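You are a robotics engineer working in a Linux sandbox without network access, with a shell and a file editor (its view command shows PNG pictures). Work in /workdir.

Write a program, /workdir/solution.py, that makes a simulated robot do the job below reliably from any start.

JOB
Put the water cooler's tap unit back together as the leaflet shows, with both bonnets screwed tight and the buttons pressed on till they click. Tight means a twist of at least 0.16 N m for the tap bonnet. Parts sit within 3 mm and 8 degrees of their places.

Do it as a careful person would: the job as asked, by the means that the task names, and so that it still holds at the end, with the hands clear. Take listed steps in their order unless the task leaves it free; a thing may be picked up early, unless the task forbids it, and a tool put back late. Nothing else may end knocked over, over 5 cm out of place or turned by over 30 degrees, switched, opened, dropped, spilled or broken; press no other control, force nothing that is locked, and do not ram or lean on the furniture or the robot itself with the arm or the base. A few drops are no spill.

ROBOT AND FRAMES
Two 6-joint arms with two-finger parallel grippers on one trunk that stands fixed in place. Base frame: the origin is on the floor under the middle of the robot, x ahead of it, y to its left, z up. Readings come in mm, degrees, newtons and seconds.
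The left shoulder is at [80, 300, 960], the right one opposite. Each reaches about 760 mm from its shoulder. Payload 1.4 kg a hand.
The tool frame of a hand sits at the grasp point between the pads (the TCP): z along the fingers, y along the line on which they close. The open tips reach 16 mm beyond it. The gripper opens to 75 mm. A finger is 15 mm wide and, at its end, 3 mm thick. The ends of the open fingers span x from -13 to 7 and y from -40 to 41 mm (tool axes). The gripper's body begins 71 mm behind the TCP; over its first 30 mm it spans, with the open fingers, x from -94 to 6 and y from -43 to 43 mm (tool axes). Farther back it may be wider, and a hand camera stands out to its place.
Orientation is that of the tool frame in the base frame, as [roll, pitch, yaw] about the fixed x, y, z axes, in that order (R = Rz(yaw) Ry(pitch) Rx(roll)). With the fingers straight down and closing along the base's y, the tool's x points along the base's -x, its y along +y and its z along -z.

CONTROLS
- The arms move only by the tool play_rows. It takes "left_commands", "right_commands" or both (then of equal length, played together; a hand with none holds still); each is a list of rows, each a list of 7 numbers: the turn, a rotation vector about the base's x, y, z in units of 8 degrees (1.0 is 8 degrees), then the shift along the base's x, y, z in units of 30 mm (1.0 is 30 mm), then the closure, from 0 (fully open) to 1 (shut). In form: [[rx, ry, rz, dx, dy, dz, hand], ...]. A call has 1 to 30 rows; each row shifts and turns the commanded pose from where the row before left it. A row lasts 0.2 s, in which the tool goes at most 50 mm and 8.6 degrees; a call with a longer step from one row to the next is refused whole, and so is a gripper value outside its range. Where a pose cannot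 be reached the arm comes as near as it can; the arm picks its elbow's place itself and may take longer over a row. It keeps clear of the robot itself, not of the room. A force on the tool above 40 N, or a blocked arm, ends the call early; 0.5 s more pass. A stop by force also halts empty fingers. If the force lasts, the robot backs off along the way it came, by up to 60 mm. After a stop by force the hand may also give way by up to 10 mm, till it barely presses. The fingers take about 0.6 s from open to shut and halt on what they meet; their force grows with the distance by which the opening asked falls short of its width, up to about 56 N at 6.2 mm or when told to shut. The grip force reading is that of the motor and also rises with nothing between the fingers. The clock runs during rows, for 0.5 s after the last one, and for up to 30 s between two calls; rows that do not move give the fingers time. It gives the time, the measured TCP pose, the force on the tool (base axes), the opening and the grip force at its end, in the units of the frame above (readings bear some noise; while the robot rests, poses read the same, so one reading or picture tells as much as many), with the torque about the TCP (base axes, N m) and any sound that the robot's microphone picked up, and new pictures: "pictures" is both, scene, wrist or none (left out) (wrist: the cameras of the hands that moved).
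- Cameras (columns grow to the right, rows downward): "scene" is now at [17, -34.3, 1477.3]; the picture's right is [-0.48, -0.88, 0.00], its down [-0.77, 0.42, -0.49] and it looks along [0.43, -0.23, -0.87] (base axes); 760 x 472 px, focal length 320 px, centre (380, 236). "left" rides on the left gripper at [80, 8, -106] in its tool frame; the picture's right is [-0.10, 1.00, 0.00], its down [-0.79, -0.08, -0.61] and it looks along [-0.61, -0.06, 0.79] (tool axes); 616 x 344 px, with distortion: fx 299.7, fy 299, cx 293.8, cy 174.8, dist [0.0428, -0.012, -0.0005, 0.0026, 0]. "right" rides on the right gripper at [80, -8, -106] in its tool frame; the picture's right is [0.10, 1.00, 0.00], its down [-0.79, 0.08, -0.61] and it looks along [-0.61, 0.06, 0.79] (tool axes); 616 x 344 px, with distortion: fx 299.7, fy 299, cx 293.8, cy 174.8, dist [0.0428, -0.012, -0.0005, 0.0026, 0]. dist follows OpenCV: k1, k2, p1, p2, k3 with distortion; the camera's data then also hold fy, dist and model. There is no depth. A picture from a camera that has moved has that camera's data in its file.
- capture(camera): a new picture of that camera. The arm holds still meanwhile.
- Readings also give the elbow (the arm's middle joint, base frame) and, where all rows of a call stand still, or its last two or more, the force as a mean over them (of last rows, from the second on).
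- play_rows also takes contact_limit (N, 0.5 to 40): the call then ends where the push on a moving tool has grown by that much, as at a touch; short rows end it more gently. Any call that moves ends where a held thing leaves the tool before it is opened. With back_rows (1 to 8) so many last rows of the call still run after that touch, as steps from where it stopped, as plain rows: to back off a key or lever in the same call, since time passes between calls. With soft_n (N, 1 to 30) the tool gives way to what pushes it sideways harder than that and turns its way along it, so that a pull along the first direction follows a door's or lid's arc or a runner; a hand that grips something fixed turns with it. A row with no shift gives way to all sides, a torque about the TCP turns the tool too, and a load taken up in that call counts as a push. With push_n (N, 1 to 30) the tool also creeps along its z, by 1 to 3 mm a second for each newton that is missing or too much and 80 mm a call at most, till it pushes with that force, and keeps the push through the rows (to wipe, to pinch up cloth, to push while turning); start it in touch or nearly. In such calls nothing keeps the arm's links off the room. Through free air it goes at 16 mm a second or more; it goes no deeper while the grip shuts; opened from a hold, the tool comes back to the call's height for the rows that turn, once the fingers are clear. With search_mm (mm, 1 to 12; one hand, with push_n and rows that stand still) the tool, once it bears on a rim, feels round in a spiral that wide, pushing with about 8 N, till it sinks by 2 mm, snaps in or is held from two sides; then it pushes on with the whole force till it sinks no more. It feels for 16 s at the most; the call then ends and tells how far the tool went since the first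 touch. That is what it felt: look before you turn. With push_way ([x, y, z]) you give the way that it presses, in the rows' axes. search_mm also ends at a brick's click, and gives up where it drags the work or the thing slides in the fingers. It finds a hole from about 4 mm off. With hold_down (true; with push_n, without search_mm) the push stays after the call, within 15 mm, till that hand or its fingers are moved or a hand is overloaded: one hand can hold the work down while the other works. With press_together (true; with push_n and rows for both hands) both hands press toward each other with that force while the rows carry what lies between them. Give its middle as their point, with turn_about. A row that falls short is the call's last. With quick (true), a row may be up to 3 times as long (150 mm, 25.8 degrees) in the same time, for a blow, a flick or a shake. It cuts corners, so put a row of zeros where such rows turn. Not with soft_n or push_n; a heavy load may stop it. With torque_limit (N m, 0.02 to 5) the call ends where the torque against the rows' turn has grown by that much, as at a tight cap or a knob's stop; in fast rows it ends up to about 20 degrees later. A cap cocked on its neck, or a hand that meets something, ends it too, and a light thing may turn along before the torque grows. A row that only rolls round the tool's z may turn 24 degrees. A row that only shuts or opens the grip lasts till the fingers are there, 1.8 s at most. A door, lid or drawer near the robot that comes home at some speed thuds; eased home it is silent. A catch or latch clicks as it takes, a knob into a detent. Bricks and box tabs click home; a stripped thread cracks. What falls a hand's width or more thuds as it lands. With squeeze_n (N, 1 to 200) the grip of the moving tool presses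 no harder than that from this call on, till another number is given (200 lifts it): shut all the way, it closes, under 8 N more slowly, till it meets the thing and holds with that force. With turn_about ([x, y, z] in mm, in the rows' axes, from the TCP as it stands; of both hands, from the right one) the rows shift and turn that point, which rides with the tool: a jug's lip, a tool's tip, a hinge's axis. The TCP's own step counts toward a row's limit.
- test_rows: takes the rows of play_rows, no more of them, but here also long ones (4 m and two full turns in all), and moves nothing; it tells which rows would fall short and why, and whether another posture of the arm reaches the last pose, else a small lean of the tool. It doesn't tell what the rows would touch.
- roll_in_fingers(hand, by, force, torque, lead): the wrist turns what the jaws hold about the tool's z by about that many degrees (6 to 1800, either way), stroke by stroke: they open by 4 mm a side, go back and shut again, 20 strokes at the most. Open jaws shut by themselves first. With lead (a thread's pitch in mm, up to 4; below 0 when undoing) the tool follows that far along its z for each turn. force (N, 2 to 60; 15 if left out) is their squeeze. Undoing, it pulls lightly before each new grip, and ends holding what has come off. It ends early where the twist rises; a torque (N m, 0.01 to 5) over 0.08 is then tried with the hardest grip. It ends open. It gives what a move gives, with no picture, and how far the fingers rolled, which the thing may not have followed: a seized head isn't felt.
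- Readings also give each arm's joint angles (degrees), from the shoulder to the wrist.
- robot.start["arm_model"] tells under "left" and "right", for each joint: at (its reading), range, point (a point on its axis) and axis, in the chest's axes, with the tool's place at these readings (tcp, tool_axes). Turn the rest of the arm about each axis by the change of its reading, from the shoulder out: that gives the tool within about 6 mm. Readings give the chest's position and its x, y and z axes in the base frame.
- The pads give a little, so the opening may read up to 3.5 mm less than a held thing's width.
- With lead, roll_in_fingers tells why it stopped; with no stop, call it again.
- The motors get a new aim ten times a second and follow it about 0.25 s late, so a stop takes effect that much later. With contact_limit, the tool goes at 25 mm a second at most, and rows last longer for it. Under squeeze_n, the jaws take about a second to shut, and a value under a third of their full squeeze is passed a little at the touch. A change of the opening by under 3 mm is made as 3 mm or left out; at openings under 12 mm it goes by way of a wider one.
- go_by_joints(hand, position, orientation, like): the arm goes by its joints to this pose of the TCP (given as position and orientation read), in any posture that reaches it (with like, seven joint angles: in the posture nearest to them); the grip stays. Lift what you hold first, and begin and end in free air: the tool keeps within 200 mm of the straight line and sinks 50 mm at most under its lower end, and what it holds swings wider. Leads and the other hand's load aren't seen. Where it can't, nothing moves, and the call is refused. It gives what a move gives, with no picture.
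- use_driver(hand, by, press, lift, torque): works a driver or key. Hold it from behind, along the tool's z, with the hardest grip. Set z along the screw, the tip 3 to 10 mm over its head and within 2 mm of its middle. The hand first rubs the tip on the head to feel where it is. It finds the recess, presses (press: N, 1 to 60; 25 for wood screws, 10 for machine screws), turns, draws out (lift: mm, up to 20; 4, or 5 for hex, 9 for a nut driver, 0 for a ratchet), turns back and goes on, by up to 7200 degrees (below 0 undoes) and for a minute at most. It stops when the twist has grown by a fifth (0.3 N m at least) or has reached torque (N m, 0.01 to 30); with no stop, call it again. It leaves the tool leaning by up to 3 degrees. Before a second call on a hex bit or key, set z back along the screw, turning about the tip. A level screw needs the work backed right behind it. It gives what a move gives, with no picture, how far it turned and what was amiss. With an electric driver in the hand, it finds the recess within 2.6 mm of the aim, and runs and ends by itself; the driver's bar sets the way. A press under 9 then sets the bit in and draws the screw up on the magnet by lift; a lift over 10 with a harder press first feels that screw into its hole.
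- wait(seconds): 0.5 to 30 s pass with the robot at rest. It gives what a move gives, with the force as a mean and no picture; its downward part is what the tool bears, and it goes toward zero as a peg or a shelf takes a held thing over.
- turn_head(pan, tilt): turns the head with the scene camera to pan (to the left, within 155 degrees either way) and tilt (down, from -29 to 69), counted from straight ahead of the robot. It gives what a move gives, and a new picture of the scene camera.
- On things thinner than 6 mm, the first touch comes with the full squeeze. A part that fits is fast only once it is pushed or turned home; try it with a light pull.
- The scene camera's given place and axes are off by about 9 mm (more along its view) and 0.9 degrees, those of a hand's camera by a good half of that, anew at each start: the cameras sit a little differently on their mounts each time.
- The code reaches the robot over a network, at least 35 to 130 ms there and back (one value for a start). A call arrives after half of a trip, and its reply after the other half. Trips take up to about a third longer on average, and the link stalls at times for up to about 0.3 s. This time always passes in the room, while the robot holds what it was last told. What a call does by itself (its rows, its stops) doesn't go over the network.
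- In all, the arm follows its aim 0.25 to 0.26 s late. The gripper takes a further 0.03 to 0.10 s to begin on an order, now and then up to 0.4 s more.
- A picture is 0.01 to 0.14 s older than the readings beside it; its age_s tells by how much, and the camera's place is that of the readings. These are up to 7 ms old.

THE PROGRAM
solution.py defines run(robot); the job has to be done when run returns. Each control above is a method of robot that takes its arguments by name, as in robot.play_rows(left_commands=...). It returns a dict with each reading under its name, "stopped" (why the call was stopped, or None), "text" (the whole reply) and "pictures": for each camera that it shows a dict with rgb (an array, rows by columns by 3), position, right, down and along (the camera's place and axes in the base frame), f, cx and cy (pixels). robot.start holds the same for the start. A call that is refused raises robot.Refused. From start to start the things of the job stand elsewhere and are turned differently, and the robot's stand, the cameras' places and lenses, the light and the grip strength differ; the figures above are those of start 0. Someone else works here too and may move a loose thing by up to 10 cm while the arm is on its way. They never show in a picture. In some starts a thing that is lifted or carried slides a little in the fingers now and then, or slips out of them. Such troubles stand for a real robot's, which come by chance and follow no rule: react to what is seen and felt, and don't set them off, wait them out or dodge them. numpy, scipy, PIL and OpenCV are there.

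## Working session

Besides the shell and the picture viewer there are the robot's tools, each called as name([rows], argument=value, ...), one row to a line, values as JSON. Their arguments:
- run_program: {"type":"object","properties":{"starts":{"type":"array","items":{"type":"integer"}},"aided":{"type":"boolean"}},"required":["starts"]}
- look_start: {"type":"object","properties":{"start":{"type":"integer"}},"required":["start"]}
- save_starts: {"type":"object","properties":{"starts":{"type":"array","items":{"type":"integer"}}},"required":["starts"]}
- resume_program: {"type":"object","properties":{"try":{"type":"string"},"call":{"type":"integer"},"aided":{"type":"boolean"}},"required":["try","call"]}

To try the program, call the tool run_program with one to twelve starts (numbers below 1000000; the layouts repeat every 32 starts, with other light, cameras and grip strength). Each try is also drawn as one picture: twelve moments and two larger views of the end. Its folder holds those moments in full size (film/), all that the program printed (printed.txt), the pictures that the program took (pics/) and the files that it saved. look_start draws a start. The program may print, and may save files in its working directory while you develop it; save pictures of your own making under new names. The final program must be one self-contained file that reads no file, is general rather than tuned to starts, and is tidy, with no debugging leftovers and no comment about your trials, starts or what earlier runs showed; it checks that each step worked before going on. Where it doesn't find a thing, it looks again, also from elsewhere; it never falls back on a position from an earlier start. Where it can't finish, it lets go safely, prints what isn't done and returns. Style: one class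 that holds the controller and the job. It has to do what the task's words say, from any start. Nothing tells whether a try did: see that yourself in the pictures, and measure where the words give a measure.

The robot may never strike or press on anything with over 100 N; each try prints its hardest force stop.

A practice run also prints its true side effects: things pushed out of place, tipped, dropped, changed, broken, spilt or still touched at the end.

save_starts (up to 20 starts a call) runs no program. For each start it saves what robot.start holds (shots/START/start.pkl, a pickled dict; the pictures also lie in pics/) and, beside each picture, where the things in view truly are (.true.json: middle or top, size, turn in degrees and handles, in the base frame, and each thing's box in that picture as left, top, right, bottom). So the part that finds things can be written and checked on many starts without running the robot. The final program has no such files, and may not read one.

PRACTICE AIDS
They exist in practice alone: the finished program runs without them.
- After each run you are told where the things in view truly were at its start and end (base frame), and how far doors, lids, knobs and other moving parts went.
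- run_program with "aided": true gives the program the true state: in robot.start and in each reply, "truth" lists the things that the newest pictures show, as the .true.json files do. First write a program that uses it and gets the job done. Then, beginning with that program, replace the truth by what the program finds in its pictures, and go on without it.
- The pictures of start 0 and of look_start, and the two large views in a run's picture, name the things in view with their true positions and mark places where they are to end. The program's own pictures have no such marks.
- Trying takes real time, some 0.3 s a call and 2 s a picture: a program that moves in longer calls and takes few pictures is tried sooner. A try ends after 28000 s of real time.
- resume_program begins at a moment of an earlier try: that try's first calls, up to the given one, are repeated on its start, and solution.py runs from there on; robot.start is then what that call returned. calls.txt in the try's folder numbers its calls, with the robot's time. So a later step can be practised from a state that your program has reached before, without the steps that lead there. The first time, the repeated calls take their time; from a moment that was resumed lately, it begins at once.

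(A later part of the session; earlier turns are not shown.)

```bash
cd /workdir && cat src/c_see.py src/e_find.py
```

```text
class TapUnitJob:
    """Controller and job. One Kalman filter holds the arms' errors and every thing's pose."""

    # ------------------------------------------------------------ what is known

    def set_up_beliefs(self, start):
        self.state, self.doubt, self.things = np.zeros(0), np.zeros((0, 0)), []
        self.head = self.add_thing('head', None, None, np.eye(4), [0] * 7)
        self.eye = self.add_thing('scene', None, self.head, np.eye(4), [0.8 * DEG] * 3 + [7, 7, 10, 0.006])
        self.add_thing('plate', MOUNT_PLATE, None, np.eye(4), [0] * 7)
        self.mat = self.add_thing('mat', MAT, None, shift(390, 0, TABLE), [0] * 7)
        self.unit = self.add_thing('unit', UNIT, self.mat, np.eye(4), [0] * 7)
        for frame, corners in SURROUNDINGS:
            self.things.append(SimpleNamespace(name='room', model=shape([corners]), parent=self.mat, frame=frame,
                                               known=True, states=self.head.states, arm=False))
        self.parts = [self.add_thing(name, SHAPES[name.split()[-1]], self.mat, np.eye(4), [0] * 7) for name in PARTS]
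        for part in self.parts:
            part.kind, part.known, part.home = part.name.split()[-1], False, None
        self.hands = [self.add_hand(name, side, start) for name, side in zip(HANDS, (1, -1))]

    def add_states(self, spreads):
        first, count = len(self.state), len(spreads)
        self.state = np.r_[self.state, np.zeros(count)]
        self.doubt = np.pad(self.doubt, (0, count))
        self.doubt[first:, first:] = np.diag(np.square(spreads))
        return np.arange(first, first + count)

    def add_thing(self, name, model, parent, frame, spreads):
        """Its states: turn and shift in the parent's axes, and the error of its size or lens."""
        thing = SimpleNamespace(name=name, model=model, parent=parent, frame=frame, known=model is not None,
                                states=self.add_states(spreads), arm=False)
        self.things.append(thing)
        return thing

    def add_hand(self, name, side, start):
        """Its states: each joint's fixed error, its drift with the posture, and the shoulder's shift."""
        hand = SimpleNamespace(name=name, side=side, shoulder=np.array([60, 300 * side, 960.0]), arm=True, held=None,
                               states=self.add_states([*JOINT_ERROR, *DRIFT, 2, 2, 2]))
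        frames, link = forward(hand.shoulder, TRUED_POSTURE), np.eye(15)
        link[12:, :6] = -joint_twists(frames, frames[-1, :3, 3])[3:]
        own = np.ix_(hand.states, hand.states)
        self.doubt[own] = link @ self.doubt[own] @ link.T
        reading = self.tool_reading(hand, start)
        hand.joints, hand.opening = backward(hand.shoulder, reading), start[name + '_opening']
        mount = inverse(reading) @ camera_pose(start['pictures'][name])
        hand.mount = mount
        hand.camera = self.add_thing(name, None, hand, mount, [0.5 * DEG] * 3 + [4, 4, 5.5, 0.004])
        hand.fingers = [self.add_thing('finger', model, hand, np.eye(4), [0, 0, 0, 0, 0.15, 0, 0])
                        for model in FINGERS]
        for model in (PALM, STALK):
            self.add_thing('body', model, hand, np.eye(4), [0] * 7)
        self.note_posture(hand, reading, hand.opening)
        return hand

    @staticmethod
    def tool_reading(hand, reply):
        axes = Rotation.from_euler('xyz', reply[hand.name + '_orientation'], degrees=True).as_matrix()
        return pose(axes, reply[hand.name + '_position'])

    def note_posture(self, hand, reading, opening):
        joints = backward(hand.shoulder, reading)
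        if np.isnan(joints).any():
            joints = hand.joints
        moved = np.abs(joints - hand.joints)
        keep = np.exp(-np.linalg.norm(moved) / (60 * DEG) - 0.04 * np.minimum(moved / (0.3 * DEG), 1))
        drift = hand.states[6:12]
        self.state[drift] *= keep
        self.doubt[drift] *= keep[:, None]
        self.doubt[:, drift] *= keep
        self.doubt[drift, drift] += (1 - keep ** 2) * DRIFT ** 2
        frames = forward(hand.shoulder, joints)
        hand.joints, hand.opening = joints, opening
        hand.flex = -FLEX * joint_twists(frames, carry(frames[-1], HAND_MASS_CENTRE))[5]
        for finger, side in zip(hand.fingers, (1, -1)):
            finger.frame = shift(y=side * opening / 2)

    def joint_error(self, hand):
        return self.state[hand.states[:6]] + self.state[hand.states[6:12]] + hand.flex

    def true_joints(self, hand):
        return hand.joints + self.joint_error(hand)

    def base(self, hand):
        return hand.shoulder + self.state[hand.states[12:]]

    def links(self, hand, joints=None):
        return forward(self.base(hand), self.true_joints(hand) if joints is None else joints)

    def where(self, thing):
        if thing is None:
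            return np.eye(4)
        if thing.arm:
            return self.links(thing)[-1]
        return self.where(thing.parent) @ self.local(thing)

    def local(self, thing):
        change = self.state[thing.states]
        return pose(turn(change[:3]) @ thing.frame, thing.frame[:3, 3] + change[3:6])

    def twists(self, thing):
        """How a thing's true pose changes with the states."""
        if thing is None:
            return np.zeros((6, len(self.state)))
        if thing.arm:
            out = self.twists(None)
            out[:, thing.states[:12]] = np.tile(joint_twists(self.links(thing), 0), 2)
            out[3:, thing.states[12:]] = np.eye(3)
            return out
        out, axes = self.twists(thing.parent), self.where(thing.parent)[:3, :3]
        out[:3, thing.states[:3]] = out[3:, thing.states[3:6]] = axes
        out[3:, thing.states[:3]] = skew(self.where(thing)[:3, 3]) @ axes
        return out

    def put(self, thing, parent, frame, turns, shifts, about=None):
        """Believe afresh that a thing is at this world pose and rides with this parent."""
        thing.parent, thing.frame, thing.known = parent, inverse(self.where(parent)) @ frame, True
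        self.state[thing.states] = self.doubt[thing.states] = self.doubt[:, thing.states] = 0
        self.loosen(thing, turns, shifts, about)

    def loosen(self, thing, turns, shifts, about=None):
        """Adds doubt: turns in degrees about a point, and shifts, both in the parent's frame."""
        spread = np.eye(6)
        if about is not None:
            spread[3:, :3] = skew(about - self.local(thing)[:3, 3])
        spread = spread * np.r_[np.ones(3) * turns * DEG, np.ones(3) * shifts]
        self.doubt[np.ix_(thing.states[:6], thing.states[:6])] += spread @ spread.T

    # ------------------------------------------------------------ fitting models to pictures

    def open_view(self, name, picture):
        if name == 'scene':
            camera, self.head.frame = self.eye, camera_pose(picture)
        else:
            hand = self.hands[HANDS.index(name)]
            camera = hand.camera
            self.note_posture(hand, camera_pose(picture) @ inverse(hand.mount), hand.opening)
        return SimpleNamespace(camera=camera, rgb=picture['rgb'], given=lens_of(picture),
                               image=edge_image(picture['rgb']), maps={})

    def lens(self, view):
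        zoom = 1 + self.state[view.camera.states[6]]
        return SimpleNamespace(**{**vars(view.given), 'focal': view.given.focal * zoom})

    def pixels(self, view, points):
        local = carry(inverse(self.where(view.camera)), np.reshape(points, (-1, 3)))
        return np.where(local[:, 2:] > 15, project(self.lens(view), local), -100)

    def covered(self, view, points, owner=None):
        """Which world points lie behind a known thing or an arm."""
        eye, out = self.where(view.camera)[:3, 3], np.zeros(len(points), bool)
        for thing in self.things:
            if thing.known and not (thing.model is STALK and thing.parent is view.camera.parent):
                back = inverse(self.where(thing))
                margin = -0.25 if thing is owner else 0.8
                out[~out] = hidden(thing.model.walls, carry(back, eye), carry(back, points[~out]), margin)
        for hand in self.hands:
            if view.camera is not hand.camera:
                rays, centres = (eye - points)[:, None], arm_balls(self.links(hand))
                along = (((centres - points[:, None]) * rays).sum(2) / (rays ** 2).sum(2)).clip(0, 1)
                miss = np.linalg.norm(points[:, None] + along[..., None] * rays - centres, axis=2)
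                out |= (miss < ARM_BALLS[:, 4]).any(1)
        return out

    def trace(self, view, thing):
        """Edge points of a thing that the picture should show."""
        frame, lens = self.where(thing), self.lens(view)
        placed = inverse(self.where(view.camera)) @ frame
        marks = outline(thing.model, lens, placed, 2.5 if thing.model.radius < 80 else 4.0)
        points = carry(frame, marks.points)
        marks = subset(marks, in_picture(lens, self.pixels(view, points), 4) & (points[:, 2] > TABLE - 3))
        return subset(marks, ~self.covered(view, carry(frame, marks.points), thing))

    def linearise(self, traces):
        """Pixels and normals of traced edges, and how they move: pixels = rates @ gains @ states."""
        pixels, normals, rates, gains = [], [], [], []
        for number, (view, thing, marks) in enumerate(traces):
            frame, lens = self.where(thing), self.lens(view)
            swell = (marks.points - thing.model.middle) @ frame[:3, :3].T / thing.model.radius
            points = carry(frame, marks.points) + swell * self.state[thing.states[6]]
            here, moves = self.pixels(view, points), pixel_rates(lens, self.where(view.camera), points)
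            normal = unit(self.pixels(view, points + 0.1 * marks.way @ frame[:3, :3].T) - here)[:, ::-1] * [1, -1]
            rate = np.zeros((len(points), 2, 8 * len(traces)))
            rate[:, :, 8 * number:8 * number + 8] = np.dstack([moves, moves[..., 3:] @ swell[..., None], here - lens.centre])
            gain = np.vstack([self.twists(thing) - self.twists(view.camera), np.zeros((2, len(self.state)))])
            gain[6, thing.states[6]] = gain[7, view.camera.states[6]] = 1
            for pile, item in zip((pixels, normals, rates, gains), (here, normal, rate, gain)):
                pile.append(item)
        return [np.concatenate(pile) for pile in (pixels, normals, rates, gains)]

    def trace_all(self, views, group):
        """The traces of all things in all pictures, and for each point the number of its trace."""
        traces = [(view, thing, self.trace(view, thing)) for view, thing in product(views, group)]
        traces = [trace for trace in traces if len(trace[2].points)]
        return traces, np.repeat(np.arange(len(traces)), [len(marks.points) for _, _, marks in traces])

    def blurred_maps(self, view, blur):
        if not view.maps:
            view.maps[0] = edge_maps(view.image)
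        if blur not in view.maps:
            view.maps[blur] = np.array([(cv2.GaussianBlur(m, (0, 0), blur) - cv2.blur(m, (8 * blur + 1,) * 2))
                                        * np.sqrt(blur) for m in view.maps[0]])
        return view.maps[blur]

    def search(self, views, group, random):
        """Anneal random guesses over all that the doubt allows; gives the best change of state."""
        traces, owners = self.trace_all(views, group)
        if len(owners) < 12:
            return 0
        pixels, normals, rates, gains = self.linearise(traces)
        some = np.linspace(0, len(pixels) - 1, min(len(pixels), 220)).astype(int)
        pixels, rates, owners = pixels[some], rates[some], owners[some]
        bins = np.round(np.arctan2(normals[some, 1], normals[some, 0]) * 8 / np.pi).astype(int) % 8
        values, vectors = np.linalg.eigh(self.doubt)
        root = vectors * np.sqrt(values.clip(0))
        moves, sizes, ways = np.linalg.svd(rates.reshape(2 * len(pixels), -1) @ gains @ root, full_matrices=False)
        count = min(int((sizes > 0.8 * np.sqrt(len(pixels))).sum()), 8)
        if not count:
            return 0
        moves, spread = (moves * sizes)[:, :count].T.astype(np.float32), sizes[:count] / np.sqrt(len(pixels))
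        guesses = 1.2 * random.standard_normal((int(np.clip(60 * np.prod(spread.clip(1.5) / 1.5), 400, 8000)), count))
        for blur in (4, 4, 4, 2, 2, 2, 1, 1, 1)[0 if spread[0] > 6 else 4:]:
            spots = (pixels + 0.5 + (guesses @ moves).reshape(len(guesses), -1, 2)).astype(int)
            merit = 0
            for number, (view, _, _) in enumerate(traces):
                column, row = spots[:, owners == number].clip(0, view.given.size - 1).T
                merit += self.blurred_maps(view, blur)[bins[owners == number, None], row, column].sum(0) / len(pixels)
            best = guesses[np.argsort(0.002 * (guesses ** 2).sum(1) - merit)[:15 * blur]]
            step = np.minimum(0.6 * blur / spread, 0.6)
            guesses = np.vstack([best, np.repeat(best, 20, 0) + step * random.standard_normal((20 * len(best), count))])
        return root @ ways[:count].T @ best[0]

    def refine(self, views, group, prior, reaches):
        """Pulls the state onto the nearest edges. Gives the share of them found and the doubt removed."""
        traces, owners = self.trace_all(views, group)
        if len(owners) < 12:
            return SimpleNamespace(support=-1, state=prior)
        for reach in reaches:
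            pixels, normals, rates, gains = self.linearise(traces)
            offsets, strength = np.hstack([find_edges(view.image, pixels[owners == number], normals[owners == number], reach)
                                           for number, (view, _, _) in enumerate(traces)])
            rates, spread = np.einsum('na,nak->nk', normals, rates), self.doubt @ gains.T
            wanted, left = offsets + rates @ gains @ (self.state - prior), offsets
            trust = strength ** 4 / (strength ** 4 + 2.5 ** 4) / 0.5 ** 2 / (1 + np.bincount(owners) / 30)[owners]
            for scale in (reach / 2, reach / 3, reach / 3):
                weighted = rates.T * trust / (1 + (left / scale) ** 2) ** 2
                gain = spread @ np.linalg.inv(np.eye(len(gains)) + weighted @ rates @ gains @ spread)
                self.state = prior + gain @ weighted @ wanted
                left = wanted - rates @ gains @ (self.state - prior)
        return SimpleNamespace(support=np.mean((np.abs(left) < 0.8) & (strength > 1.6)), state=self.state,
                               learnt=gain @ weighted @ rates @ spread.T, details=(traces, owners, pixels, normals, offsets, left, strength))

    def fit(self, views, group, need=0.55, tries=1):
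        """Matches things to pictures and learns from them if the share of edges found reaches need.

        Returns that share, or -1 where the pictures can't show them.
        """
        sizes = [thing.states[6] for thing in group]
        self.state[sizes] = self.doubt[sizes] = self.doubt[:, sizes] = 0
        self.doubt[sizes, sizes] = 0.25 ** 2
        prior, matches = self.state, []
        for attempt in range(tries):
            start = best.state if attempt % 3 else prior
            self.state = start
            self.state = start + self.search(views, group, np.random.default_rng(attempt))
            matches.append(self.refine(views, group, prior, (6, 5, 4, 3, 3, 2, 1.6)[0 if attempt % 2 else 4:]))
            best = max(matches, key=lambda match: match.support)
            if best.support > 0.82:
                break
        self.state = prior
        if best.support > 0:
            self.report_fit(views, group, *best.details, best.support)
        if best.support >= need:
            self.state = best.state
            self.doubt -= (best.learnt + best.learnt.T) / 2
        return best.support

    def report_fit(self, *details):
        pass

    # ------------------------------------------------------------ finding things

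    def find_mat(self, view):
        """Places the mat where its outline holds the most teal. Returns whether its edges fit there."""
        x, y = np.mgrid[0:1000:4, -800:800:4]
        pixels = self.pixels(view, np.dstack([x, y, np.full(x.shape, TABLE)])).reshape(*x.shape, 2)
        red, green, blue = np.moveaxis(sample(np.log(view.rgb.astype(np.float32) + 5), pixels), -1, 0)
        teal = (green - red > 0.2) & (np.abs(blue - green) < 0.6 * (green - red))
        size = np.ptp(MAT.corners, axis=0)[1::-1] / 4
        score = cv2.blur(teal.astype(np.float32), tuple(size.round().astype(int)), borderType=cv2.BORDER_CONSTANT)
        best = np.unravel_index(score.argmax(), x.shape)
        frame = shift(x[best] - MAT.middle[0], y[best], TABLE)
        self.put(self.mat, None, frame, (0, 0, 0.05), (12, 12, 0))
        self.put(self.unit, self.mat, frame, (0, 0, 0.1), (0.4, 0.4, 0))
        return score.max() > 0.3 and self.fit([view], [self.unit, self.mat], 0.6, 4) >= 0.6

    def chart(self, view):
        """Keeps a picture for searching: its camera's place over the mat, and the table as it shows it."""
        mat = self.where(self.mat)
        view.back, view.lens = inverse(self.where(view.camera)) @ mat, self.lens(view)
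        pixels = self.pixels(view, carry(mat, CHART)).reshape(*CHART.shape[:2], 2)
        free = in_picture(view.lens, pixels[1::3, 1::3], 3)
        free[free] = ~self.covered(view, carry(mat, CHART[1::3, 1::3][free]))
        free = cv2.resize(cv2.erode(free.astype(np.uint8), None), CHART.shape[1::-1], interpolation=cv2.INTER_NEAREST) > 0
        red, green, blue = cv2.split(np.log(cv2.GaussianBlur(view.rgb.astype(np.float32), (0, 0), 0.7) + 5))
        view.colours = cv2.merge([(red + green + blue) / 3, red - green, blue - (red + green) / 2])
        view.chart = sample(view.colours, pixels)
        on_mat = free & (np.abs(CHART - MAT.middle) < np.ptp(MAT.corners, axis=0) / 2 + 20 * Z).all(2)
        if on_mat.sum() > 300:
            view.camera.teal = np.median(view.chart[on_mat], axis=0)
        view.colours, view.chart = view.colours - view.camera.teal, view.chart - view.camera.teal
        sight = inverse(view.back)[:3, 3] - CHART
        view.weight = free * unit(sight)[..., 2] ** 4 * 1e5 / (sight ** 2).sum(2)
        return view

    @staticmethod
    def colour_misfit(colours, part):
        *colour, spread = COLOURS[part.name]
        return (((colours - np.float32(colour)) / np.float32([0.5, spread, spread])) ** 2).sum(-1)

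    def candidates(self, views, part, rest, allowed):
        """Poses at which the part's footprint has its colour and stands out from what is round it."""
        weight = sum(view.weight for view in views)
        chart = (sum(view.chart * view.weight[..., None] for view in views) / (weight[..., None] + 1e-9)).astype(np.float32)
        half, lying = int(part.model.radius / CELL) + 6, abs(rest[2, 2]) < 0.9
        yaws = np.arange(0, 180, 6 if part.model.radius > 50 else 20 if lying else 180) * DEG
        scores, seen = [], (weight > 0).astype(np.float32)
        for yaw in yaws:
            footprint = np.zeros((2 * half + 1,) * 2, np.float32)
            corners = carry(turn(Z * yaw) @ rest, part.model.corners)[:, 1::-1] / CELL + half
            cv2.fillConvexPoly(footprint, cv2.convexHull(corners.round().astype(np.int32)), 1)
            kernels = cv2.erode(footprint, None), cv2.dilate(footprint, None, iterations=5) - cv2.dilate(footprint, None)
            inside, around = (cv2.filter2D(chart, -1, k) / (cv2.filter2D(seen, -1, k)[..., None] + 1) for k in kernels)
            contrast = np.linalg.norm((inside - around) * np.float32([0.6, 1, 1]), axis=2)
            scores.append(np.sqrt(contrast) / (1 + self.colour_misfit(inside, part) / 8))
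        score, best = np.max(scores, axis=0) * allowed * seen, np.argmax(scores, axis=0)
        peaks = np.argwhere((score == cv2.dilate(score, None, iterations=5)) & (score > 0))
        peaks = peaks[np.argsort(-score[tuple(peaks.T)])[:12]]
        return [shift(*CHART[i, k, :2]) @ turn(Z * (yaws[best[i, k]] + flip)) @ rest
                for i, k in peaks for flip in (0, np.pi)[:1 + lying]]

    def verify(self, views, part, frame, stages=((2.0, 3, 2), (0.7, 3, 1))):
        """Slides a pose to where the part's edges fit all pictures best. Gives its merit and that pose.

        Each stage has a stride, a number of strides to either side and a blur.
        """
        model = part.model
        inner = np.vstack([0.55 * piece.corners + 0.45 * piece.middle for piece in model.pieces])
        turns = (-1, -0.5, 0, 0.5, 1) if abs(frame[2, 2]) < 0.9 or model.radius > 50 else (0,)
        for stride, count, blur in stages:
            middle, span = carry(frame, model.middle), range(-count, count + 1)
            steps = np.array(list(product(turns, span, span))) * [3 / model.radius, 1, 1] * stride
            merits, total, misfit, cell = np.zeros(len(steps)), 0.15, 0, chart_cell(middle)
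            for view in sorted(views, key=lambda view: -view.weight[cell])[:5]:
                weight, placed = np.sqrt(view.weight[cell]), view.back @ frame
                if not weight:
                    break
                marks = outline(model, view.lens, placed, max(2, model.radius / 10))
                marks = subset(marks, ~hidden(model.walls, inverse(placed)[:3, 3], marks.points, -0.25))
                pixels, ahead = (project(view.lens, carry(placed, marks.points + k * marks.way)) for k in (0, 0.1))
                bins = np.round(azimuth((ahead - pixels).T) * 8 / np.pi + 4).astype(int) % 8
                rates = pixel_rates(view.lens, shift(*-middle) @ inverse(view.back), carry(frame, marks.points) - middle)
                spots = (pixels + 0.5 + (rates[..., 2:5] @ steps.T).transpose(2, 0, 1)).astype(int).clip(0, view.lens.size - 1)
                merits += weight * self.blurred_maps(view, blur)[bins, spots[..., 1], spots[..., 0]].mean(1)
                colour = np.median(sample(view.colours, project(view.lens, carry(placed, inner))), axis=0)
                misfit += weight * min(self.colour_misfit(colour, part), 12)
                total += weight
            yaw, dx, dy = steps[merits.argmax()]
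            frame = shift(*middle + [dx, dy, 0]) @ turn(Z * yaw) @ shift(*-middle) @ frame
        return merits.max() / (total + misfit / 8), frame

    def locate(self, views, part, rests):
        """Looks for a part in charted pictures, where no other known thing is.

        Gives the two likeliest poses, each after its merit, which is over 1 for a plain sighting.
        """
        part.known, mat, coarse = False, self.where(self.mat), CHART[::2, ::2]
        taken = np.array([bounds(inverse(mat) @ self.where(thing), piece.corners)
                          for thing in self.things if thing.known for piece in thing.model.pieces])
        allowed = distances(taken, coarse.reshape(-1, 3)).min(0).reshape(coarse.shape[:2]) > 5
        allowed = allowed.repeat(2, 0).repeat(2, 1) & (CHART[..., 0] > TABLE_EDGE)
        frames = [frame for rest in rests for frame in self.candidates(views, part, rest, allowed)]
        found, need = [self.verify(views, part, frame) for frame in frames], 0.035 if part.model.radius > 50 else 0.06
        if max((merit for merit, _ in found), default=0) < 1.6 * need and part.model.radius < 30:
            tiles = CHART[8::17, 8::17][cv2.dilate(allowed.astype(np.uint8), None, iterations=8)[8::17, 8::17] > 0]
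            guesses = [shift(x, y) @ rests[0] for x, y, _ in tiles]
            if abs(rests[0][2, 2]) < 0.9:
                spots = [carry(frame, part.model.middle) for _, frame in sorted(found, key=lambda match: -match[0])[:6]]
                guesses = [shift(x, y) @ turn(Z * yaw * DEG) @ rests[0] for x, y, _ in spots for yaw in range(0, 360, 30)]
            rough = [self.verify(views, part, guess, ((2.5, 7, 2),))[1] for guess in guesses]
            found += [self.verify(views, part, frame, ((0.8, 3, 1),)) for frame in rough]
        best = []
        for merit, frame in sorted(found, key=lambda match: -match[0]):
            cell = chart_cell(carry(frame, part.model.middle))
            if allowed[cell] and merit > 0.45 * need and len(best) < 2:
                best.append((merit / need, mat @ frame))
                cv2.circle(allowed.view(np.uint8), (int(cell[1]), int(cell[0])), 15, 0, -1)
        return best

    def lay(self, part, frame, turns, shifts):
        """Believes that a part lies on the table at this pose."""
        middle = carry(inverse(self.where(self.mat)) @ frame, part.model.middle)
        self.put(part, self.mat, frame, (0, 0, turns), (shifts, shifts, 0.3), middle)

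    def confirm(self, view, part, frame, rests):
        """Tries a part's ways of lying round a likely place on a fresh picture. Returns whether one fits."""
        spot, options = carry(frame, part.model.middle) * [1, 1, 0] + TABLE * Z, [frame]
        for rest in rests:
            yaws = range(0, 360, 30) if abs(rest[2, 2]) < 0.9 else (0,)
            options += [shift(*spot) @ turn(Z * yaw * DEG) @ rest for yaw in yaws if part.model.radius < 50]
        supports = []
        for option in options:
            self.lay(part, option, 10, 5)
            supports.append(self.fit([view], [part], np.inf))
        self.lay(part, options[np.argmax(supports)], 10, 5)
        need = self.least_support(part) + 0.12
        part.known = (self.fit([view], [part], need, 3) >= need
                      and np.hypot(*(carry(self.where(part), part.model.middle) - spot)[:2]) < 15)
        return part.known
```

```bash
cd /workdir && cat src/e_plan.py dev/x_dev.py dev/x_run.py dev/sm.sh dev/lg.sh dev/om.py
```

```text
    # ------------------------------------------------------------ choosing grasps

    def rate_pose(self, hand, frame, opening, obstacles):
        """How much room and reach a tool pose leaves; None where it has too little."""
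        joints = backward(self.base(hand), frame)
        spare = self.spare(hand, joints, frame)
        if spare < 2:
            return None
        points = self.hand_points(opening)
        tips = points[:, 3] == 0
        tip = self.clearance(hand, joints, points[tips], obstacles, 4) + self.leeway / 3
        body = self.clearance(hand, joints, points[~tips], obstacles, 14) + self.leeway if tip > 0.5 else 0
        if body < 1:
            return None
        strain = 1.5 * joints[4] ** 2 + 0.5 * joints[5] ** 2 + max(55 - joints[2] / DEG, 0) / 8
        return tip + 2 * np.sqrt(body) + 1.5 * np.sqrt(min(spare, 16)) - strain

    @staticmethod
    def backed_off(tool, distance):
        """A tool pose drawn back between straight up and along the fingers."""
        return shift(*distance * unit(Z - tool[:3, 2])) @ tool

    def best_spin(self, hand, part, frame, hold, opening, rise, obstacles):
        """Best of the equal poses of a part at a place, for a grasp: its rating and that pose."""
        rated = []
        for spin in (0, 180) if part.model.radius > 50 else range(0, 360, 10):
            spun = frame @ turn(Z * spin * DEG)
            if (spun @ hold)[2, 2] < 0.2:
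                rated.append((self.rate_pose(hand, spun @ hold, opening, obstacles), spun))
        for rating, spun in sorted((entry for entry in rated if entry[0] is not None), key=lambda entry: -entry[0]):
            tool = spun @ hold
            if all(self.rate_pose(hand, step, opening, obstacles) is not None
                   for step in (shift(z=rise) @ tool, self.backed_off(tool, 20), self.backed_off(tool, 50))):
                return rating, spun
        return None

    def ways_to_take(self, part, frame):
        """Rating and spun pose by hand and grasp, for a part that lies at frame."""
        ways = {}
        for hand in self.hands:
            obstacles = self.obstacles(hand, [part])
            for number, grasp in enumerate(GRASPS[part.kind]):
                best = self.best_spin(hand, part, frame, grasp.hold, grasp.width + 2 * GAP, 15, obstacles)
                if best:
                    ways[hand.name, number] = best
        return ways

    def ways_to_seat(self, part, side):
        """The same for its seat. What goes under the taps may be brought with its far side raised."""
        ways, home = {}, self.where(self.unit) @ seat(part.kind, side)
        edge, rise = part.model.corners[part.model.corners[:, 2] < 1, 0].max(), SEATS[part.kind][1] + 5
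        for hand in self.hands:
            obstacles = self.obstacles(hand, [part])
            for tilt in TILTS.get(part.kind, (0,)):
                frame = home @ shift(-edge) @ turn(-Y * tilt * DEG) @ shift(edge)
                for number, grasp in enumerate(GRASPS[part.kind]):
                    best = self.best_spin(hand, part, frame, grasp.hold, grasp.width + 6, rise, obstacles)
                    if best and best[0] - tilt / 4 > ways.get((hand.name, number), (-99,))[0]:
                        ways[hand.name, number] = best[0] - tilt / 4, best[1]
        return ways

    def best_move(self, part, sources, targets, side=None):
        """The carry that suits both ends best, or None. It ends at a seat, or with no side on the mat."""
        moves = []
        for name, number in sorted(sources.keys() & targets.keys()):
            (first, source), (last, target) = sources[name, number], targets[name, number]
            grasp = GRASPS[part.kind][number]
            moves.append(SimpleNamespace(
                part=part, hand=self.hands[HANDS.index(name)], grasp=grasp, number=number, side=side, guide=None,
                spin=inverse(self.where(part)) @ source, aside=np.eye(4),
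                target=inverse(self.where(self.mat if side is None else self.unit)) @ target,
                rating=min(first, last) + 0.2 * (first + last) + grasp.merit))
        return max(moves, key=lambda move: move.rating, default=None)

    def free_rests(self, part):
        """Poses in which a part can be laid down on the mat, clear of everything else."""
        mat = self.where(self.mat)
        obstacles = np.array([bounds(self.where(thing), piece.corners) for thing in self.things
                              if thing.known and thing is not part for piece in thing.model.pieces])
        grid = np.array([[x, y, 8] for x in range(-180, 20, 20) for y in range(-340, 341, 20)], float)
        room = np.minimum(distances(obstacles, carry(mat, grid)).min(0), part.model.radius + 60)
        merit = room - 0.08 * np.linalg.norm(carry(mat, grid)[:, :2] - [400, 0], axis=1)
        if part.home is not None:
            yield mat @ part.home
        for _ in range(4):
            spot = grid[merit.argmax()]
            merit[np.linalg.norm(grid - spot, axis=1) < 130] = -np.inf
            for rest in RESTS[part.kind]:
                turned = part.model.radius > 50 or abs(rest[2, 2]) < 0.9
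                for yaw in range(0, 180 if part.model.radius > 50 else 360, 45) if turned else (0,):
                    frame = mat @ shift(*spot[:2]) @ turn(Z * yaw * DEG) @ rest
                    points = carry(frame, self.skins[part.kind])
                    if points[:, 2].min() < TABLE + 3 and distances(obstacles, points).min() > 12:
                        yield frame

    def plan_detour(self, part, sources, targets):
        """First carry of a way to the seat over one or two stops on the mat, or None."""
        stops, options = [], []
        for frame in self.free_rests(part):
            ways = self.ways_to_take(part, frame)
            first, last = self.best_move(part, sources, ways), self.best_move(part, ways, targets)
            stops.append((first, ways, last))
            if first and last:
                options.append((min(first.rating, last.rating), first))
                if options[-1][0] > 17 or len(options) > 5:
                    break
        if not options:
            for (first, ways, _), (_, others, last) in product(stops, stops):
                between = first and last and self.best_move(part, ways, others)
                if between:
                    options.append((min(first.rating, between.rating, last.rating), first))
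        return max(options, key=lambda option: option[0], default=(0, None))[1]

    def plan(self, parts, side):
        """The next carry towards getting one of these parts onto its seat."""
        for self.leeway in (0, 3):
            targets = self.ways_to_seat(parts[0], side)
            sources = [self.ways_to_take(part, self.where(part)) for part in parts]
            moves = [self.best_move(part, ways, targets, side) for part, ways in zip(parts, sources)]
            move = max(filter(None, moves), key=lambda move: move.rating, default=None)
            for part, ways in zip(parts, sources):
                move = move or (ways and self.plan_detour(part, ways, targets))
            if move:
                return move
        return self.insist(False, f'found no way to grasp the {parts[0].name} and seat it')

    def plan_strokes(self, part):
        """Hand, grasp and range of spins with which an upright bonnet can be turned farthest."""
        frame, spins, options = shift(*self.where(part)[:3, 3]), np.arange(-120, 121, 5) * DEG, []
        for hand in self.hands:
            obstacles = self.obstacles(hand, [part])
            for grasp in (grasp for grasp in GRASPS[part.kind] if 50 <= grasp.lean <= 80):
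                tools = [frame @ turn(Z * spin) @ grasp.hold for spin in spins]
                ratings = np.array([self.rate_pose(hand, tool, STROKE_OPENING, obstacles) or 0 for tool in tools])
                for low, count in product(range(len(spins)), range(4, 19, 2)):
                    span = ratings[low:low + count + 1]
                    if len(span) > count and span.min() > 8:
                        options.append((count + span.min() + grasp.merit, hand, grasp, spins[low + count], spins[low]))
        self.insist(options, 'found no room to turn the bonnet')
        return max(options, key=lambda option: option[0])[1:]
import pickle,time,os,sys,traceback,glob
np.set_printoptions(precision=1,suppress=True,linewidth=220,legacy='1.25')
NAMES={'drip pan':'pan','drip float':'float','drip grille':'grille','tap seal':'seal','tap plunger':'plunger','tap spring':'spring','tap bonnet':'bonnet','blue tap button':'blue','grey tap button':'grey','cooler tap unit':'unit'}
KEEP=False; LOG=[None]; DEPTH=[0]; SIX=np.array([57.3,57.3,57.3,1,1,1])
def log(*a):
    if LOG[0] is None: LOG[0]=open('dev.txt','w')
    print(' '*DEPTH[0],*a,file=LOG[0],flush=True)
class Wrap:
    def __init__(s,robot,n=0): s.r=robot; s.start=robot.start; s.Refused=robot.Refused; s.n=n; s.truth=list(robot.start.get('truth',[])); s.log=[]; s.last=robot.start; s.seen={}
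    def __getattr__(s,k):
        f=getattr(s.r,k)
        def g(**a):
            try: r=f(**a)
            except s.Refused as e: log('REFUSED',k,e); raise
            s.n+=1
            if r.get('truth') and r.get('pictures'):
                s.truth=r['truth']
            if 'time_s' in r: s.last=r
            s.log.append((s.n,k,a,{q:v for q,v in r.items() if q not in('pictures','arm_model')}))
            odd=[l for l in r.get('text','').split('\n') if l and not l.startswith(('left','right','time_s','chest','head pan','taken','truth','stops so far'))]
            if odd and k not in('capture','turn_head'): log('!#%d'%s.n,' | '.join(odd)[:200])
            return r
        return g
def truth_frame(t):
    k=NAMES[t['name']]; c=np.array(t['centre'],float); yaw=t.get('yaw',0)*DEG
    if k=='unit': return shift(*c[:2],740)@turn(Z*(yaw+np.pi/2))@shift(-16.5)
    if k=='bonnet' and abs(t.get('tilt',0))>45: return shift(*c)@turn(Z*yaw)@turn(-Y*np.pi/2)@shift(z=-23)
    return shift(c[0],c[1],t['foot_top_z'][0])@turn(Z*(yaw+np.pi/2)*(k in('pan','grille')))
class Dev(TapUnitJob):
    shots=None; note=''
    def open_view(s,name,picture):
        v=super().open_view(name,picture); v.fits=[]; v.n=s.robot.n; v.note=s.note
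        if s.shots is None: s.shots=[]
        s.flush(); s.shots.append(v)
        if KEEP: pickle.dump(dict(name=name,picture=picture,job=s.freeze(),truth=s.robot.truth,note=s.note),open('v%04d.pkl'%v.n,'wb'))
        return v
    def flush(s,keep=1):
        if not keep: pickle.dump(s.robot.log,open('log.pkl','wb'))
        while s.shots and len(s.shots)>keep:
            v=s.shots.pop(0); g=235/max(60,np.percentile(v.rgb[::4,::4],99))
            im=cv2.resize(cv2.convertScaleAbs(v.rgb,alpha=float(g)),None,fx=2,fy=2,interpolation=cv2.INTER_CUBIC)
            for pixels,normals,offsets,left,strength,ok in {f[-1][:4]:f for f in sorted(v.fits,key=lambda f:float(f[-1].split(':')[1]))}.values():
                for u,l,st in zip((((pixels+normals*(offsets-left)[:,None]+.5)*2-.5)*8).astype(int).tolist(),left,strength):
                    cv2.circle(im,u,7,(0,255,0) if abs(l)<.8 and st>1.6 else (255,0,255) if st>1.6 else (255,160,0),-1,cv2.LINE_AA,3)
            if v.camera.name!='scene': im=np.ascontiguousarray(im[::-1,::-1])
            cv2.putText(im,'%d %s %s %s'%(v.n,v.camera.name,v.note,' '.join(f[-1] for f in v.fits))[:110],(6,24),0,.7,(255,255,0),2)
            cv2.imwrite('o%04d.jpg'%v.n,im[...,::-1],[1,85])
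    def report_fit(s,views,group,traces,owners,pixels,normals,offsets,left,strength,support):
        for view in views:
            k=np.array([t[0] is view for t in traces])[owners]
            if k.any(): view.fits.append((pixels[k],normals[k],offsets[k],left[k],strength[k],'%s:%.2f'%(group[0].name[:4],min(.99,np.mean((abs(left[k])<.8)&(strength[k]>1.6))))))
    def freeze(s):
        return pickle.dumps({k:v for k,v in vars(s).items() if k not in('robot','shots','reply')})
    def checkpoint(s,tag):
        open('ck_%s.pkl'%tag,'wb').write(pickle.dumps((s.robot.n,s.freeze()))); log('CHECKPOINT',tag,'call',s.robot.n,'t',s.robot.last.get('time_s'),'cpu %.0f'%time.process_time())
    def sd(s,thing,rel=None,at=(0,0,0)):
        J=s.twists(thing)-s.twists(rel); p=carry(s.where(thing),at); J=np.vstack([J[:3]/DEG,J[3:]-skew(p)@J[:3]]); return np.sqrt(np.diag(J@s.doubt@J.T).clip(0))
    def true_of(s,p):
        c=carry(s.where(p),p.model.middle); T=[t for t in s.robot.truth if NAMES.get(t['name'])==p.name.split()[0]]
        if not T: return ''
        t=min(T,key=lambda t:np.linalg.norm(t['centre']-c)); return 'd%s t%s'%(c-t['centre'],t.get('tilt'))
    def state_of(s,p):
        F=inverse(s.where(s.unit))@s.where(p); return '%s@%s %s ax%s y%.1f %s'%(p.name,p.parent.name,F[:3,3],F[:2,2]/DEG,azimuth(F[:3,0])/DEG,s.true_of(p))
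    def study(s,part,hands,guide=None):
        r=super().study(part,hands,guide); V=s.shots[-len(hands):]
        log('#%d'%V[-1].n,' '.join(v.camera.name[0].upper()+' '+' '.join(f[-1][:2]+f[-1][-2:] for f in v.fits if f[-1][:4]!='fing') for v in V),'' if r else 'UNSEEN',s.state_of(part)); return r
    def force(s,h): r=s.reply; return 'F%s T%s op %.1f'%(np.array(r[h.name+'_force']),np.array2string(np.array(r[h.name+'_torque']),precision=2),h.opening)
    def settle(s,hand,goal,about=(0,0,0),allowed=(1,1,1.5,.7,.7,1),tries=8,**o):
        n=s.robot.n; DEPTH[0]+=100; r=super().settle(hand,goal,about,allowed,tries,**o); DEPTH[0]-=100
        if s.robot.n>n: log('settle',s.robot.n-n,s.miss(hand,goal,about)*SIX,'' if r else 'FAIL')
        return r
    def nudge(s,hand,goal,about,allowed,**o):
        r=super().nudge(hand,goal,about,allowed,**o)
        if DEPTH[0]<100: log('nudge #%d'%s.robot.n,s.miss(hand,goal,about)*SIX,'h %.1f'%s.height(hand.move) if hand.held else '',s.force(hand))
        return r
    def press(s,hand,force,point,**o):
        r=super().press(hand,force,point,**o)
        if hand.held: log('press',force,'h %.1f'%s.height(hand.move),s.force(hand),s.sounds)
        return r
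    def twist(s,hand,part,angle,step,force,limit):
        n=len(s.robot.log); r=super().twist(hand,part,angle,step,force,limit); q=s.robot.log[-2][3]; U=s.local(s.unit)
        log('twist #%d %.0f of %.0f'%(s.robot.n,r[0]/DEG,angle/DEG),r[1],q[hand.name+'_force'],q[hand.name+'_torque'],'unit',U[:2,3],'%.1f'%(azimuth(U[:3,0])/DEG)); return r
    def travel(s,hand,frame):
        t=time.process_time(); r=super().travel(hand,frame)
        if not r or time.process_time()-t>3: log('travel',hand.name,r,frame[:3,3],'%.0fs'%(time.process_time()-t))
        return r
    def locate(s,views,part,rests):
        r=super().locate(views,part,rests); log('locate',len(views),part.name,[(round(m,1),carry(f,part.model.middle).round().tolist()) for m,f in r]); return r
    def plan(s,parts,side):
        t=time.process_time(); m=super().plan(parts,side); T=m.target
        log('PLAN',m.part.name,m.side,m.hand.name,'grasp',m.number,'lean',m.grasp.lean,'rating %.1f'%m.rating,'to',T[:3,3],T[:3,2],'%.0fs'%(time.process_time()-t)); return m
    def plan_strokes(s,part):
        r=super().plan_strokes(part); log('STROKES',r[0].name,r[1].lean,r[2]/DEG,r[3]/DEG); return r
    def insist(s,c,trouble):
        if not c: log('TROUBLE #%d'%s.robot.n,trouble)
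        super().insist(c,trouble)
    def install(s,name,side):
        s.note=name; s.checkpoint('%s%d'%(name.split()[0],side)); r=super().install(name,side); log('INSTALLED' if r else 'FAILED',name,side); return r
def traced(name):
    base=getattr(TapUnitJob,name)
    def f(s,*a,**k):
        log('>',name,'#%d'%s.robot.n); DEPTH[0]+=1
        try: return base(s,*a,**k)
        finally: DEPTH[0]-=1
    setattr(Dev,name,f)
def _home(s,move):
    part=move.part; r=TapUnitJob.is_home(s,move); c=s.low_edge(move).T
    log('HOME' if r else 'NOTHOME',part.kind,'behind',c[0],'above',c[1],s.state_of(move.guide) if move.guide else ''); return r
Dev.is_home=_home
def _confirm(s,view,part,frame,rests):
    r=TapUnitJob.confirm(s,view,part,frame,rests); log('confirm',r,sorted([f[-1][-4:] for f in view.fits if f[-1][:4]==part.name[:4]])[::-1][:6],s.state_of(part)); return r
Dev.confirm=_confirm
for _n in ('tuck','take','mate','lay_down','leave_seated','start_thread','screw','hunt','calibrate'): traced(_n)
def remodel(j):
    for t in j.things:
        if t.name=='body': t.model=STALK if t.model.corners[:,0].max()>50 else PALM
        elif t.name=='unit': t.model=UNIT
        elif hasattr(t,'kind'): t.model=SHAPES[t.kind]
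def thaw(robot,run,tag):
    n,b=pickle.loads(open(glob.glob('/workdir/runs/%s/ck_%s.pkl'%(run,tag))[0],'rb').read()); j=Dev.__new__(Dev); j.robot=Wrap(robot,n); vars(j).update(pickle.loads(b))
    j.reply=robot.start; remodel(j)
    return j
def replay(run,n):
    d=pickle.load(open(glob.glob('/workdir/runs/%s/v%04d.pkl'%(run,n))[0],'rb')); j=Dev.__new__(Dev); vars(j).update(pickle.loads(d['job']))
    remodel(j); cam=j.hands[HANDS.index(d['name'])].camera if d['name']!='scene' else j.eye
    pic=d['picture']; v=SimpleNamespace(camera=cam,rgb=pic['rgb'],given=lens_of(pic),image=edge_image(pic['rgb']),maps={},fits=[])
    return j,v,d
def guarded(j,f):
    try: f()
    except Exception: traceback.print_exc(file=sys.stdout); log(traceback.format_exc())
    j.flush(0); print('calls',j.robot.n,'cpu %.0f'%time.process_time())
KEEP=True
def run(robot):
    j=Dev(Wrap(robot)); guarded(j,j.run)
#!/bin/bash
# sm.sh RUN : summary
for d in /workdir/runs/$1*; do echo == $(basename $d) $(tail -1 $d/printed.txt); grep -E "${2:-TROUB|!#|travel|REFUS|NOTHOME|FAILED|Error}" $d/dev.txt | sed -E 's/CHECKPOINT/CK/; s/ +/ /g; s/ d\[.*//; s/rating //; s/ (pan|plunger)@unit.*//' | cut -c1-110; done
#!/bin/bash
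# lg.sh RUN FROM TO : log lines between call numbers
awk -v a=$2 -v b=$3 '{ if (match($0,/#[0-9]+/)) n=substr($0,RSTART+1,RLENGTH-1)+0; if (n>=a && n<=b) print }' /workdir/runs/$1/dev.txt | sed -E 's/ +/ /g; s/\[ /[/g; s/ \]/]/g; s/ T\[[^]]*\]//; s/ op [0-9.]+//; s/(pan|float|grille|seal|plunger|spring|bonnet|button)@/@/' | cut -c1-${4:-150}
"""montage of overlay jpgs: om.py run 'n1,n2,...|a:b' cols scale [crop x0,y0,x1,y1]"""
import sys,glob,cv2,numpy as np
run=glob.glob('/workdir/runs/'+sys.argv[1]+'*')[0]; F=sorted(glob.glob(run+'/o*.jpg')); N=[int(f[-8:-4]) for f in F]
a=sys.argv[2]
if ':' in a: lo,hi=[int(v) for v in a.split(':')]; sel=[f for f,n in zip(F,N) if lo<=n<=hi]
else: sel=[F[N.index(int(v))] for v in a.split(',') if v]
cols=int(sys.argv[3]) if len(sys.argv)>3 else 3; sc=float(sys.argv[4]) if len(sys.argv)>4 else .4
ims=[]
for f in sel:
    im=cv2.imread(f)
    if len(sys.argv)>5:
        x0,y0,x1,y1=[int(v) for v in sys.argv[5].split(',')]; im=im[y0:y1,x0:x1].copy(); cv2.putText(im,f[-8:-4],(4,22),0,.7,(0,255,255),2)
    ims.append(cv2.resize(im,None,fx=sc,fy=sc,interpolation=cv2.INTER_AREA if sc<1 else cv2.INTER_CUBIC))
h=max(i.shape[0] for i in ims); w=max(i.shape[1] for i in ims); W=np.zeros((-(-len(ims)//cols)*h,cols*w,3),np.uint8)
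for k,i in enumerate(ims): W[k//cols*h:k//cols*h+i.shape[0],k%cols*w:k%cols*w+i.shape[1]]=i
cv2.imwrite('/tmp/a.png',W); print(N if len(N)<60 else len(N),W.shape)
```

run_program(starts=[8,31,4], aided=true)

```text
start 8: the program ran to its end; ended at 3341 s after 2973 calls; force stops 0; side effects: none; picture: runs/026_start8/film.png
truly, at the start (base frame, mm): tap seal middle [574.0, 257.0, 751.0], turned -32.0 degrees; tap plunger middle [389.0, 208.0, 766.0], turned -66.0 degrees; tap spring middle [399.0, 27.0, 748.0], turned 65.0 degrees; tap seal middle [337.0, -266.0, 751.0], turned -172.0 degrees; tap plunger middle [397.0, -194.0, 766.0], turned -122.0 degrees; tap spring middle [435.0, 110.0, 748.0], turned 180.0 degrees; drip pan middle [301.0, 89.0, 752.0], turned -91.0 degrees; drip float middle [402.0, -333.0, 752.0], turned 91.0 degrees; drip grille middle [335.0, -125.0, 755.0], turned -90.0 degrees; tap bonnet middle [348.0, 306.0, 757.0], turned -101.0 degrees; blue tap button middle [501.0, 251.0, 748.0], turned 72.0 degrees; tap bonnet middle [480.0, -240.0, 757.0], turned -137.0 degrees; grey tap button middle [408.0, -121.0, 748.0], turned 159.0 degrees; cooler tap unit middle [510.0, -20.0, 829.0], turned -90.0 degrees; yellow plug middle [339.0, 477.0, 745.0], turned -90.0 degrees; tap unit leaflet middle [690.0, -16.0, 973.0], turned -90.0 degrees
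truly, at the end (base frame, mm): tap plunger middle [492.0, -73.0, 943.0], turned -100.0 degrees; drip pan middle [490.0, -21.0, 764.0], turned -88.0 degrees; drip grille middle [489.0, -21.0, 775.0], turned 92.0 degrees; tap bonnet middle [492.0, -73.0, 932.0], turned 70.0 degrees; blue tap button middle [488.0, 30.0, 970.0], turned 54.0 degrees; tap bonnet middle [489.0, 31.0, 932.0], turned -118.0 degrees; grey tap button middle [492.0, -73.0, 970.0], turned 170.0 degrees; cup tube middle [358.0, -515.0, 805.0], turned -90.0 degrees; yellow plug middle [339.0, 477.0, 745.0], turned -90.0 degrees; yellow plug middle [339.0, 573.0, 745.0], turned -90.0 degrees; yellow lead middle [218.0, 525.0, 743.0]; cup tube middle [502.0, -515.0, 805.0], turned -90.0 degrees; green plug middle [336.0, 637.0, 745.0], turned -90.0 degrees; top plate middle [345.0, -800.0, 761.0], turned -90.0 degrees
grille: the grille did not go home; trying again
grille: the grille did not go home; trying again
grille: the grille did not go home; trying again
grille: the grille did not go home; trying again
grille: the grille did not go home; trying again
bonnet: the way to the bonnet is blocked; trying again
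The tap unit is assembled.
calls 2973 cpu 257

start 31: the program ran to its end; ended at 2409 s after 1731 calls; force stops 0; side effects: none; picture: runs/026_start31/film.png
truly, at the start (base frame, mm): tap seal middle [446.0, -135.0, 751.0], turned -152.0 degrees; tap plunger middle [411.0, 117.0, 766.0], turned 0.0 degrees; tap spring middle [324.0, 67.0, 748.0], turned 21.0 degrees; tap seal middle [582.0, -490.0, 751.0], turned -151.0 degrees; tap plunger middle [626.0, -335.0, 766.0], turned -118.0 degrees; tap spring middle [479.0, -362.0, 748.0], turned -1.0 degrees; drip pan middle [398.0, -3.0, 752.0], turned -88.0 degrees; drip float middle [355.0, -364.0, 752.0], turned 93.0 degrees; drip grille middle [385.0, -225.0, 755.0], turned -90.0 degrees; tap bonnet middle [552.0, 81.0, 757.0], turned -112.0 degrees; blue tap button middle [558.0, 12.0, 748.0], turned -86.0 degrees; tap bonnet middle [550.0, -322.0, 757.0], turned 92.0 degrees; grey tap button middle [408.0, -346.0, 748.0], turned 80.0 degrees; yellow plug middle [389.0, 377.0, 745.0], turned -90.0 degrees; yellow lead middle [268.0, 425.0, 743.0]; yellow plug middle [389.0, 473.0, 745.0], turned -90.0 degrees
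truly, at the end (base frame, mm): tap plunger middle [540.0, -69.0, 943.0], turned -7.0 degrees; tap plunger middle [541.0, -173.0, 943.0], turned -118.0 degrees; drip pan middle [540.0, -121.0, 764.0], turned -90.0 degrees; drip grille middle [540.0, -121.0, 775.0], turned 91.0 degrees; tap bonnet middle [540.0, -69.0, 932.0], turned 93.0 degrees; blue tap button middle [540.0, -69.0, 970.0], turned -108.0 degrees; tap bonnet middle [541.0, -173.0, 932.0], turned 173.0 degrees; grey tap button middle [541.0, -173.0, 970.0], turned 101.0 degrees; cup tube middle [408.0, -615.0, 805.0], turned -90.0 degrees; yellow lead middle [268.0, 425.0, 743.0]; yellow plug middle [389.0, 473.0, 745.0], turned -90.0 degrees; green plug middle [387.0, 537.0, 745.0], turned -90.0 degrees; yellow plug middle [389.0, 377.0, 745.0], turned -90.0 degrees; cup tube middle [552.0, -615.0, 805.0], turned -90.0 degrees
float: the fingers missed the float; trying again
float: the float has moved; trying again
spring: the spring did not go home; trying again
The tap unit is assembled.
calls 1731 cpu 156

start 4: the program ran to its end; ended at 1683 s after 1005 calls; force stops 0; side effects: none; picture: runs/026_start4/film.png
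truly, at the start (base frame, mm): tap seal middle [478.0, 256.0, 751.0], turned -165.0 degrees; tap plunger middle [594.0, 126.0, 766.0], turned -175.0 degrees; tap spring middle [687.0, 296.0, 748.0], turned -109.0 degrees; tap seal middle [477.0, -241.0, 751.0], turned -98.0 degrees; tap plunger middle [372.0, -50.0, 766.0], turned -142.0 degrees; tap spring middle [558.0, -337.0, 748.0], turned 134.0 degrees; drip pan middle [428.0, 107.0, 752.0], turned 63.0 degrees; drip float middle [508.0, -362.0, 752.0], turned -90.0 degrees; drip grille middle [435.0, -125.0, 755.0], turned -90.0 degrees; tap bonnet middle [561.0, 210.0, 757.0], turned 167.0 degrees; blue tap button middle [752.0, 217.0, 748.0], turned 32.0 degrees; tap bonnet middle [604.0, -180.0, 757.0], turned -79.0 degrees; grey tap button middle [700.0, -254.0, 748.0], turned -9.0 degrees; yellow lead middle [318.0, 525.0, 743.0]; cup tube middle [458.0, -515.0, 805.0], turned -90.0 degrees; yellow plug middle [439.0, 477.0, 745.0], turned -90.0 degrees
truly, at the end (base frame, mm): tap plunger middle [592.0, -72.0, 943.0], turned 169.0 degrees; tap plunger middle [591.0, 31.0, 943.0], turned -130.0 degrees; drip pan middle [592.0, -21.0, 764.0], turned 91.0 degrees; drip grille middle [592.0, -22.0, 775.0], turned -89.0 degrees; tap bonnet middle [591.0, 31.0, 932.0], turned 13.0 degrees; blue tap button middle [752.0, 217.0, 748.0], turned 32.0 degrees; tap bonnet middle [592.0, -73.0, 932.0], turned -156.0 degrees; grey tap button middle [700.0, -254.0, 748.0], turned -9.0 degrees; cup tube middle [458.0, -515.0, 805.0], turned -90.0 degrees; yellow lead middle [318.0, 525.0, 743.0]; yellow plug middle [439.0, 477.0, 745.0], turned -90.0 degrees; yellow plug middle [439.0, 573.0, 745.0], turned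 -90.0 degrees; green plug middle [436.0, 637.0, 745.0], turned -90.0 degrees; cup tube middle [602.0, -515.0, 805.0], turned -90.0 degrees; top plate middle [445.0, -800.0, 761.0], turned -90.0 degrees
bonnet: the bonnet has moved; trying again
blue button: found no way to grasp the blue button and seat it; trying again
blue button: found no way to grasp the blue button and seat it; trying again
blue button: found no way to grasp the blue button and seat it; trying again
blue button: found no way to grasp the blue button and seat it; trying again
blue button: found no way to grasp the blue button and seat it; trying again
blue button: found no way to grasp the blue button and seat it; trying again
blue button: found no way to grasp the blue button and seat it; trying again
blue button: found no way to grasp the blue button and seat it; trying again
blue button: found no way to grasp the blue button and seat it; trying again
blue button: found no way to grasp the blue button and seat it; trying again
Not done: blue button, grey button
calls 1005 cpu 93
```

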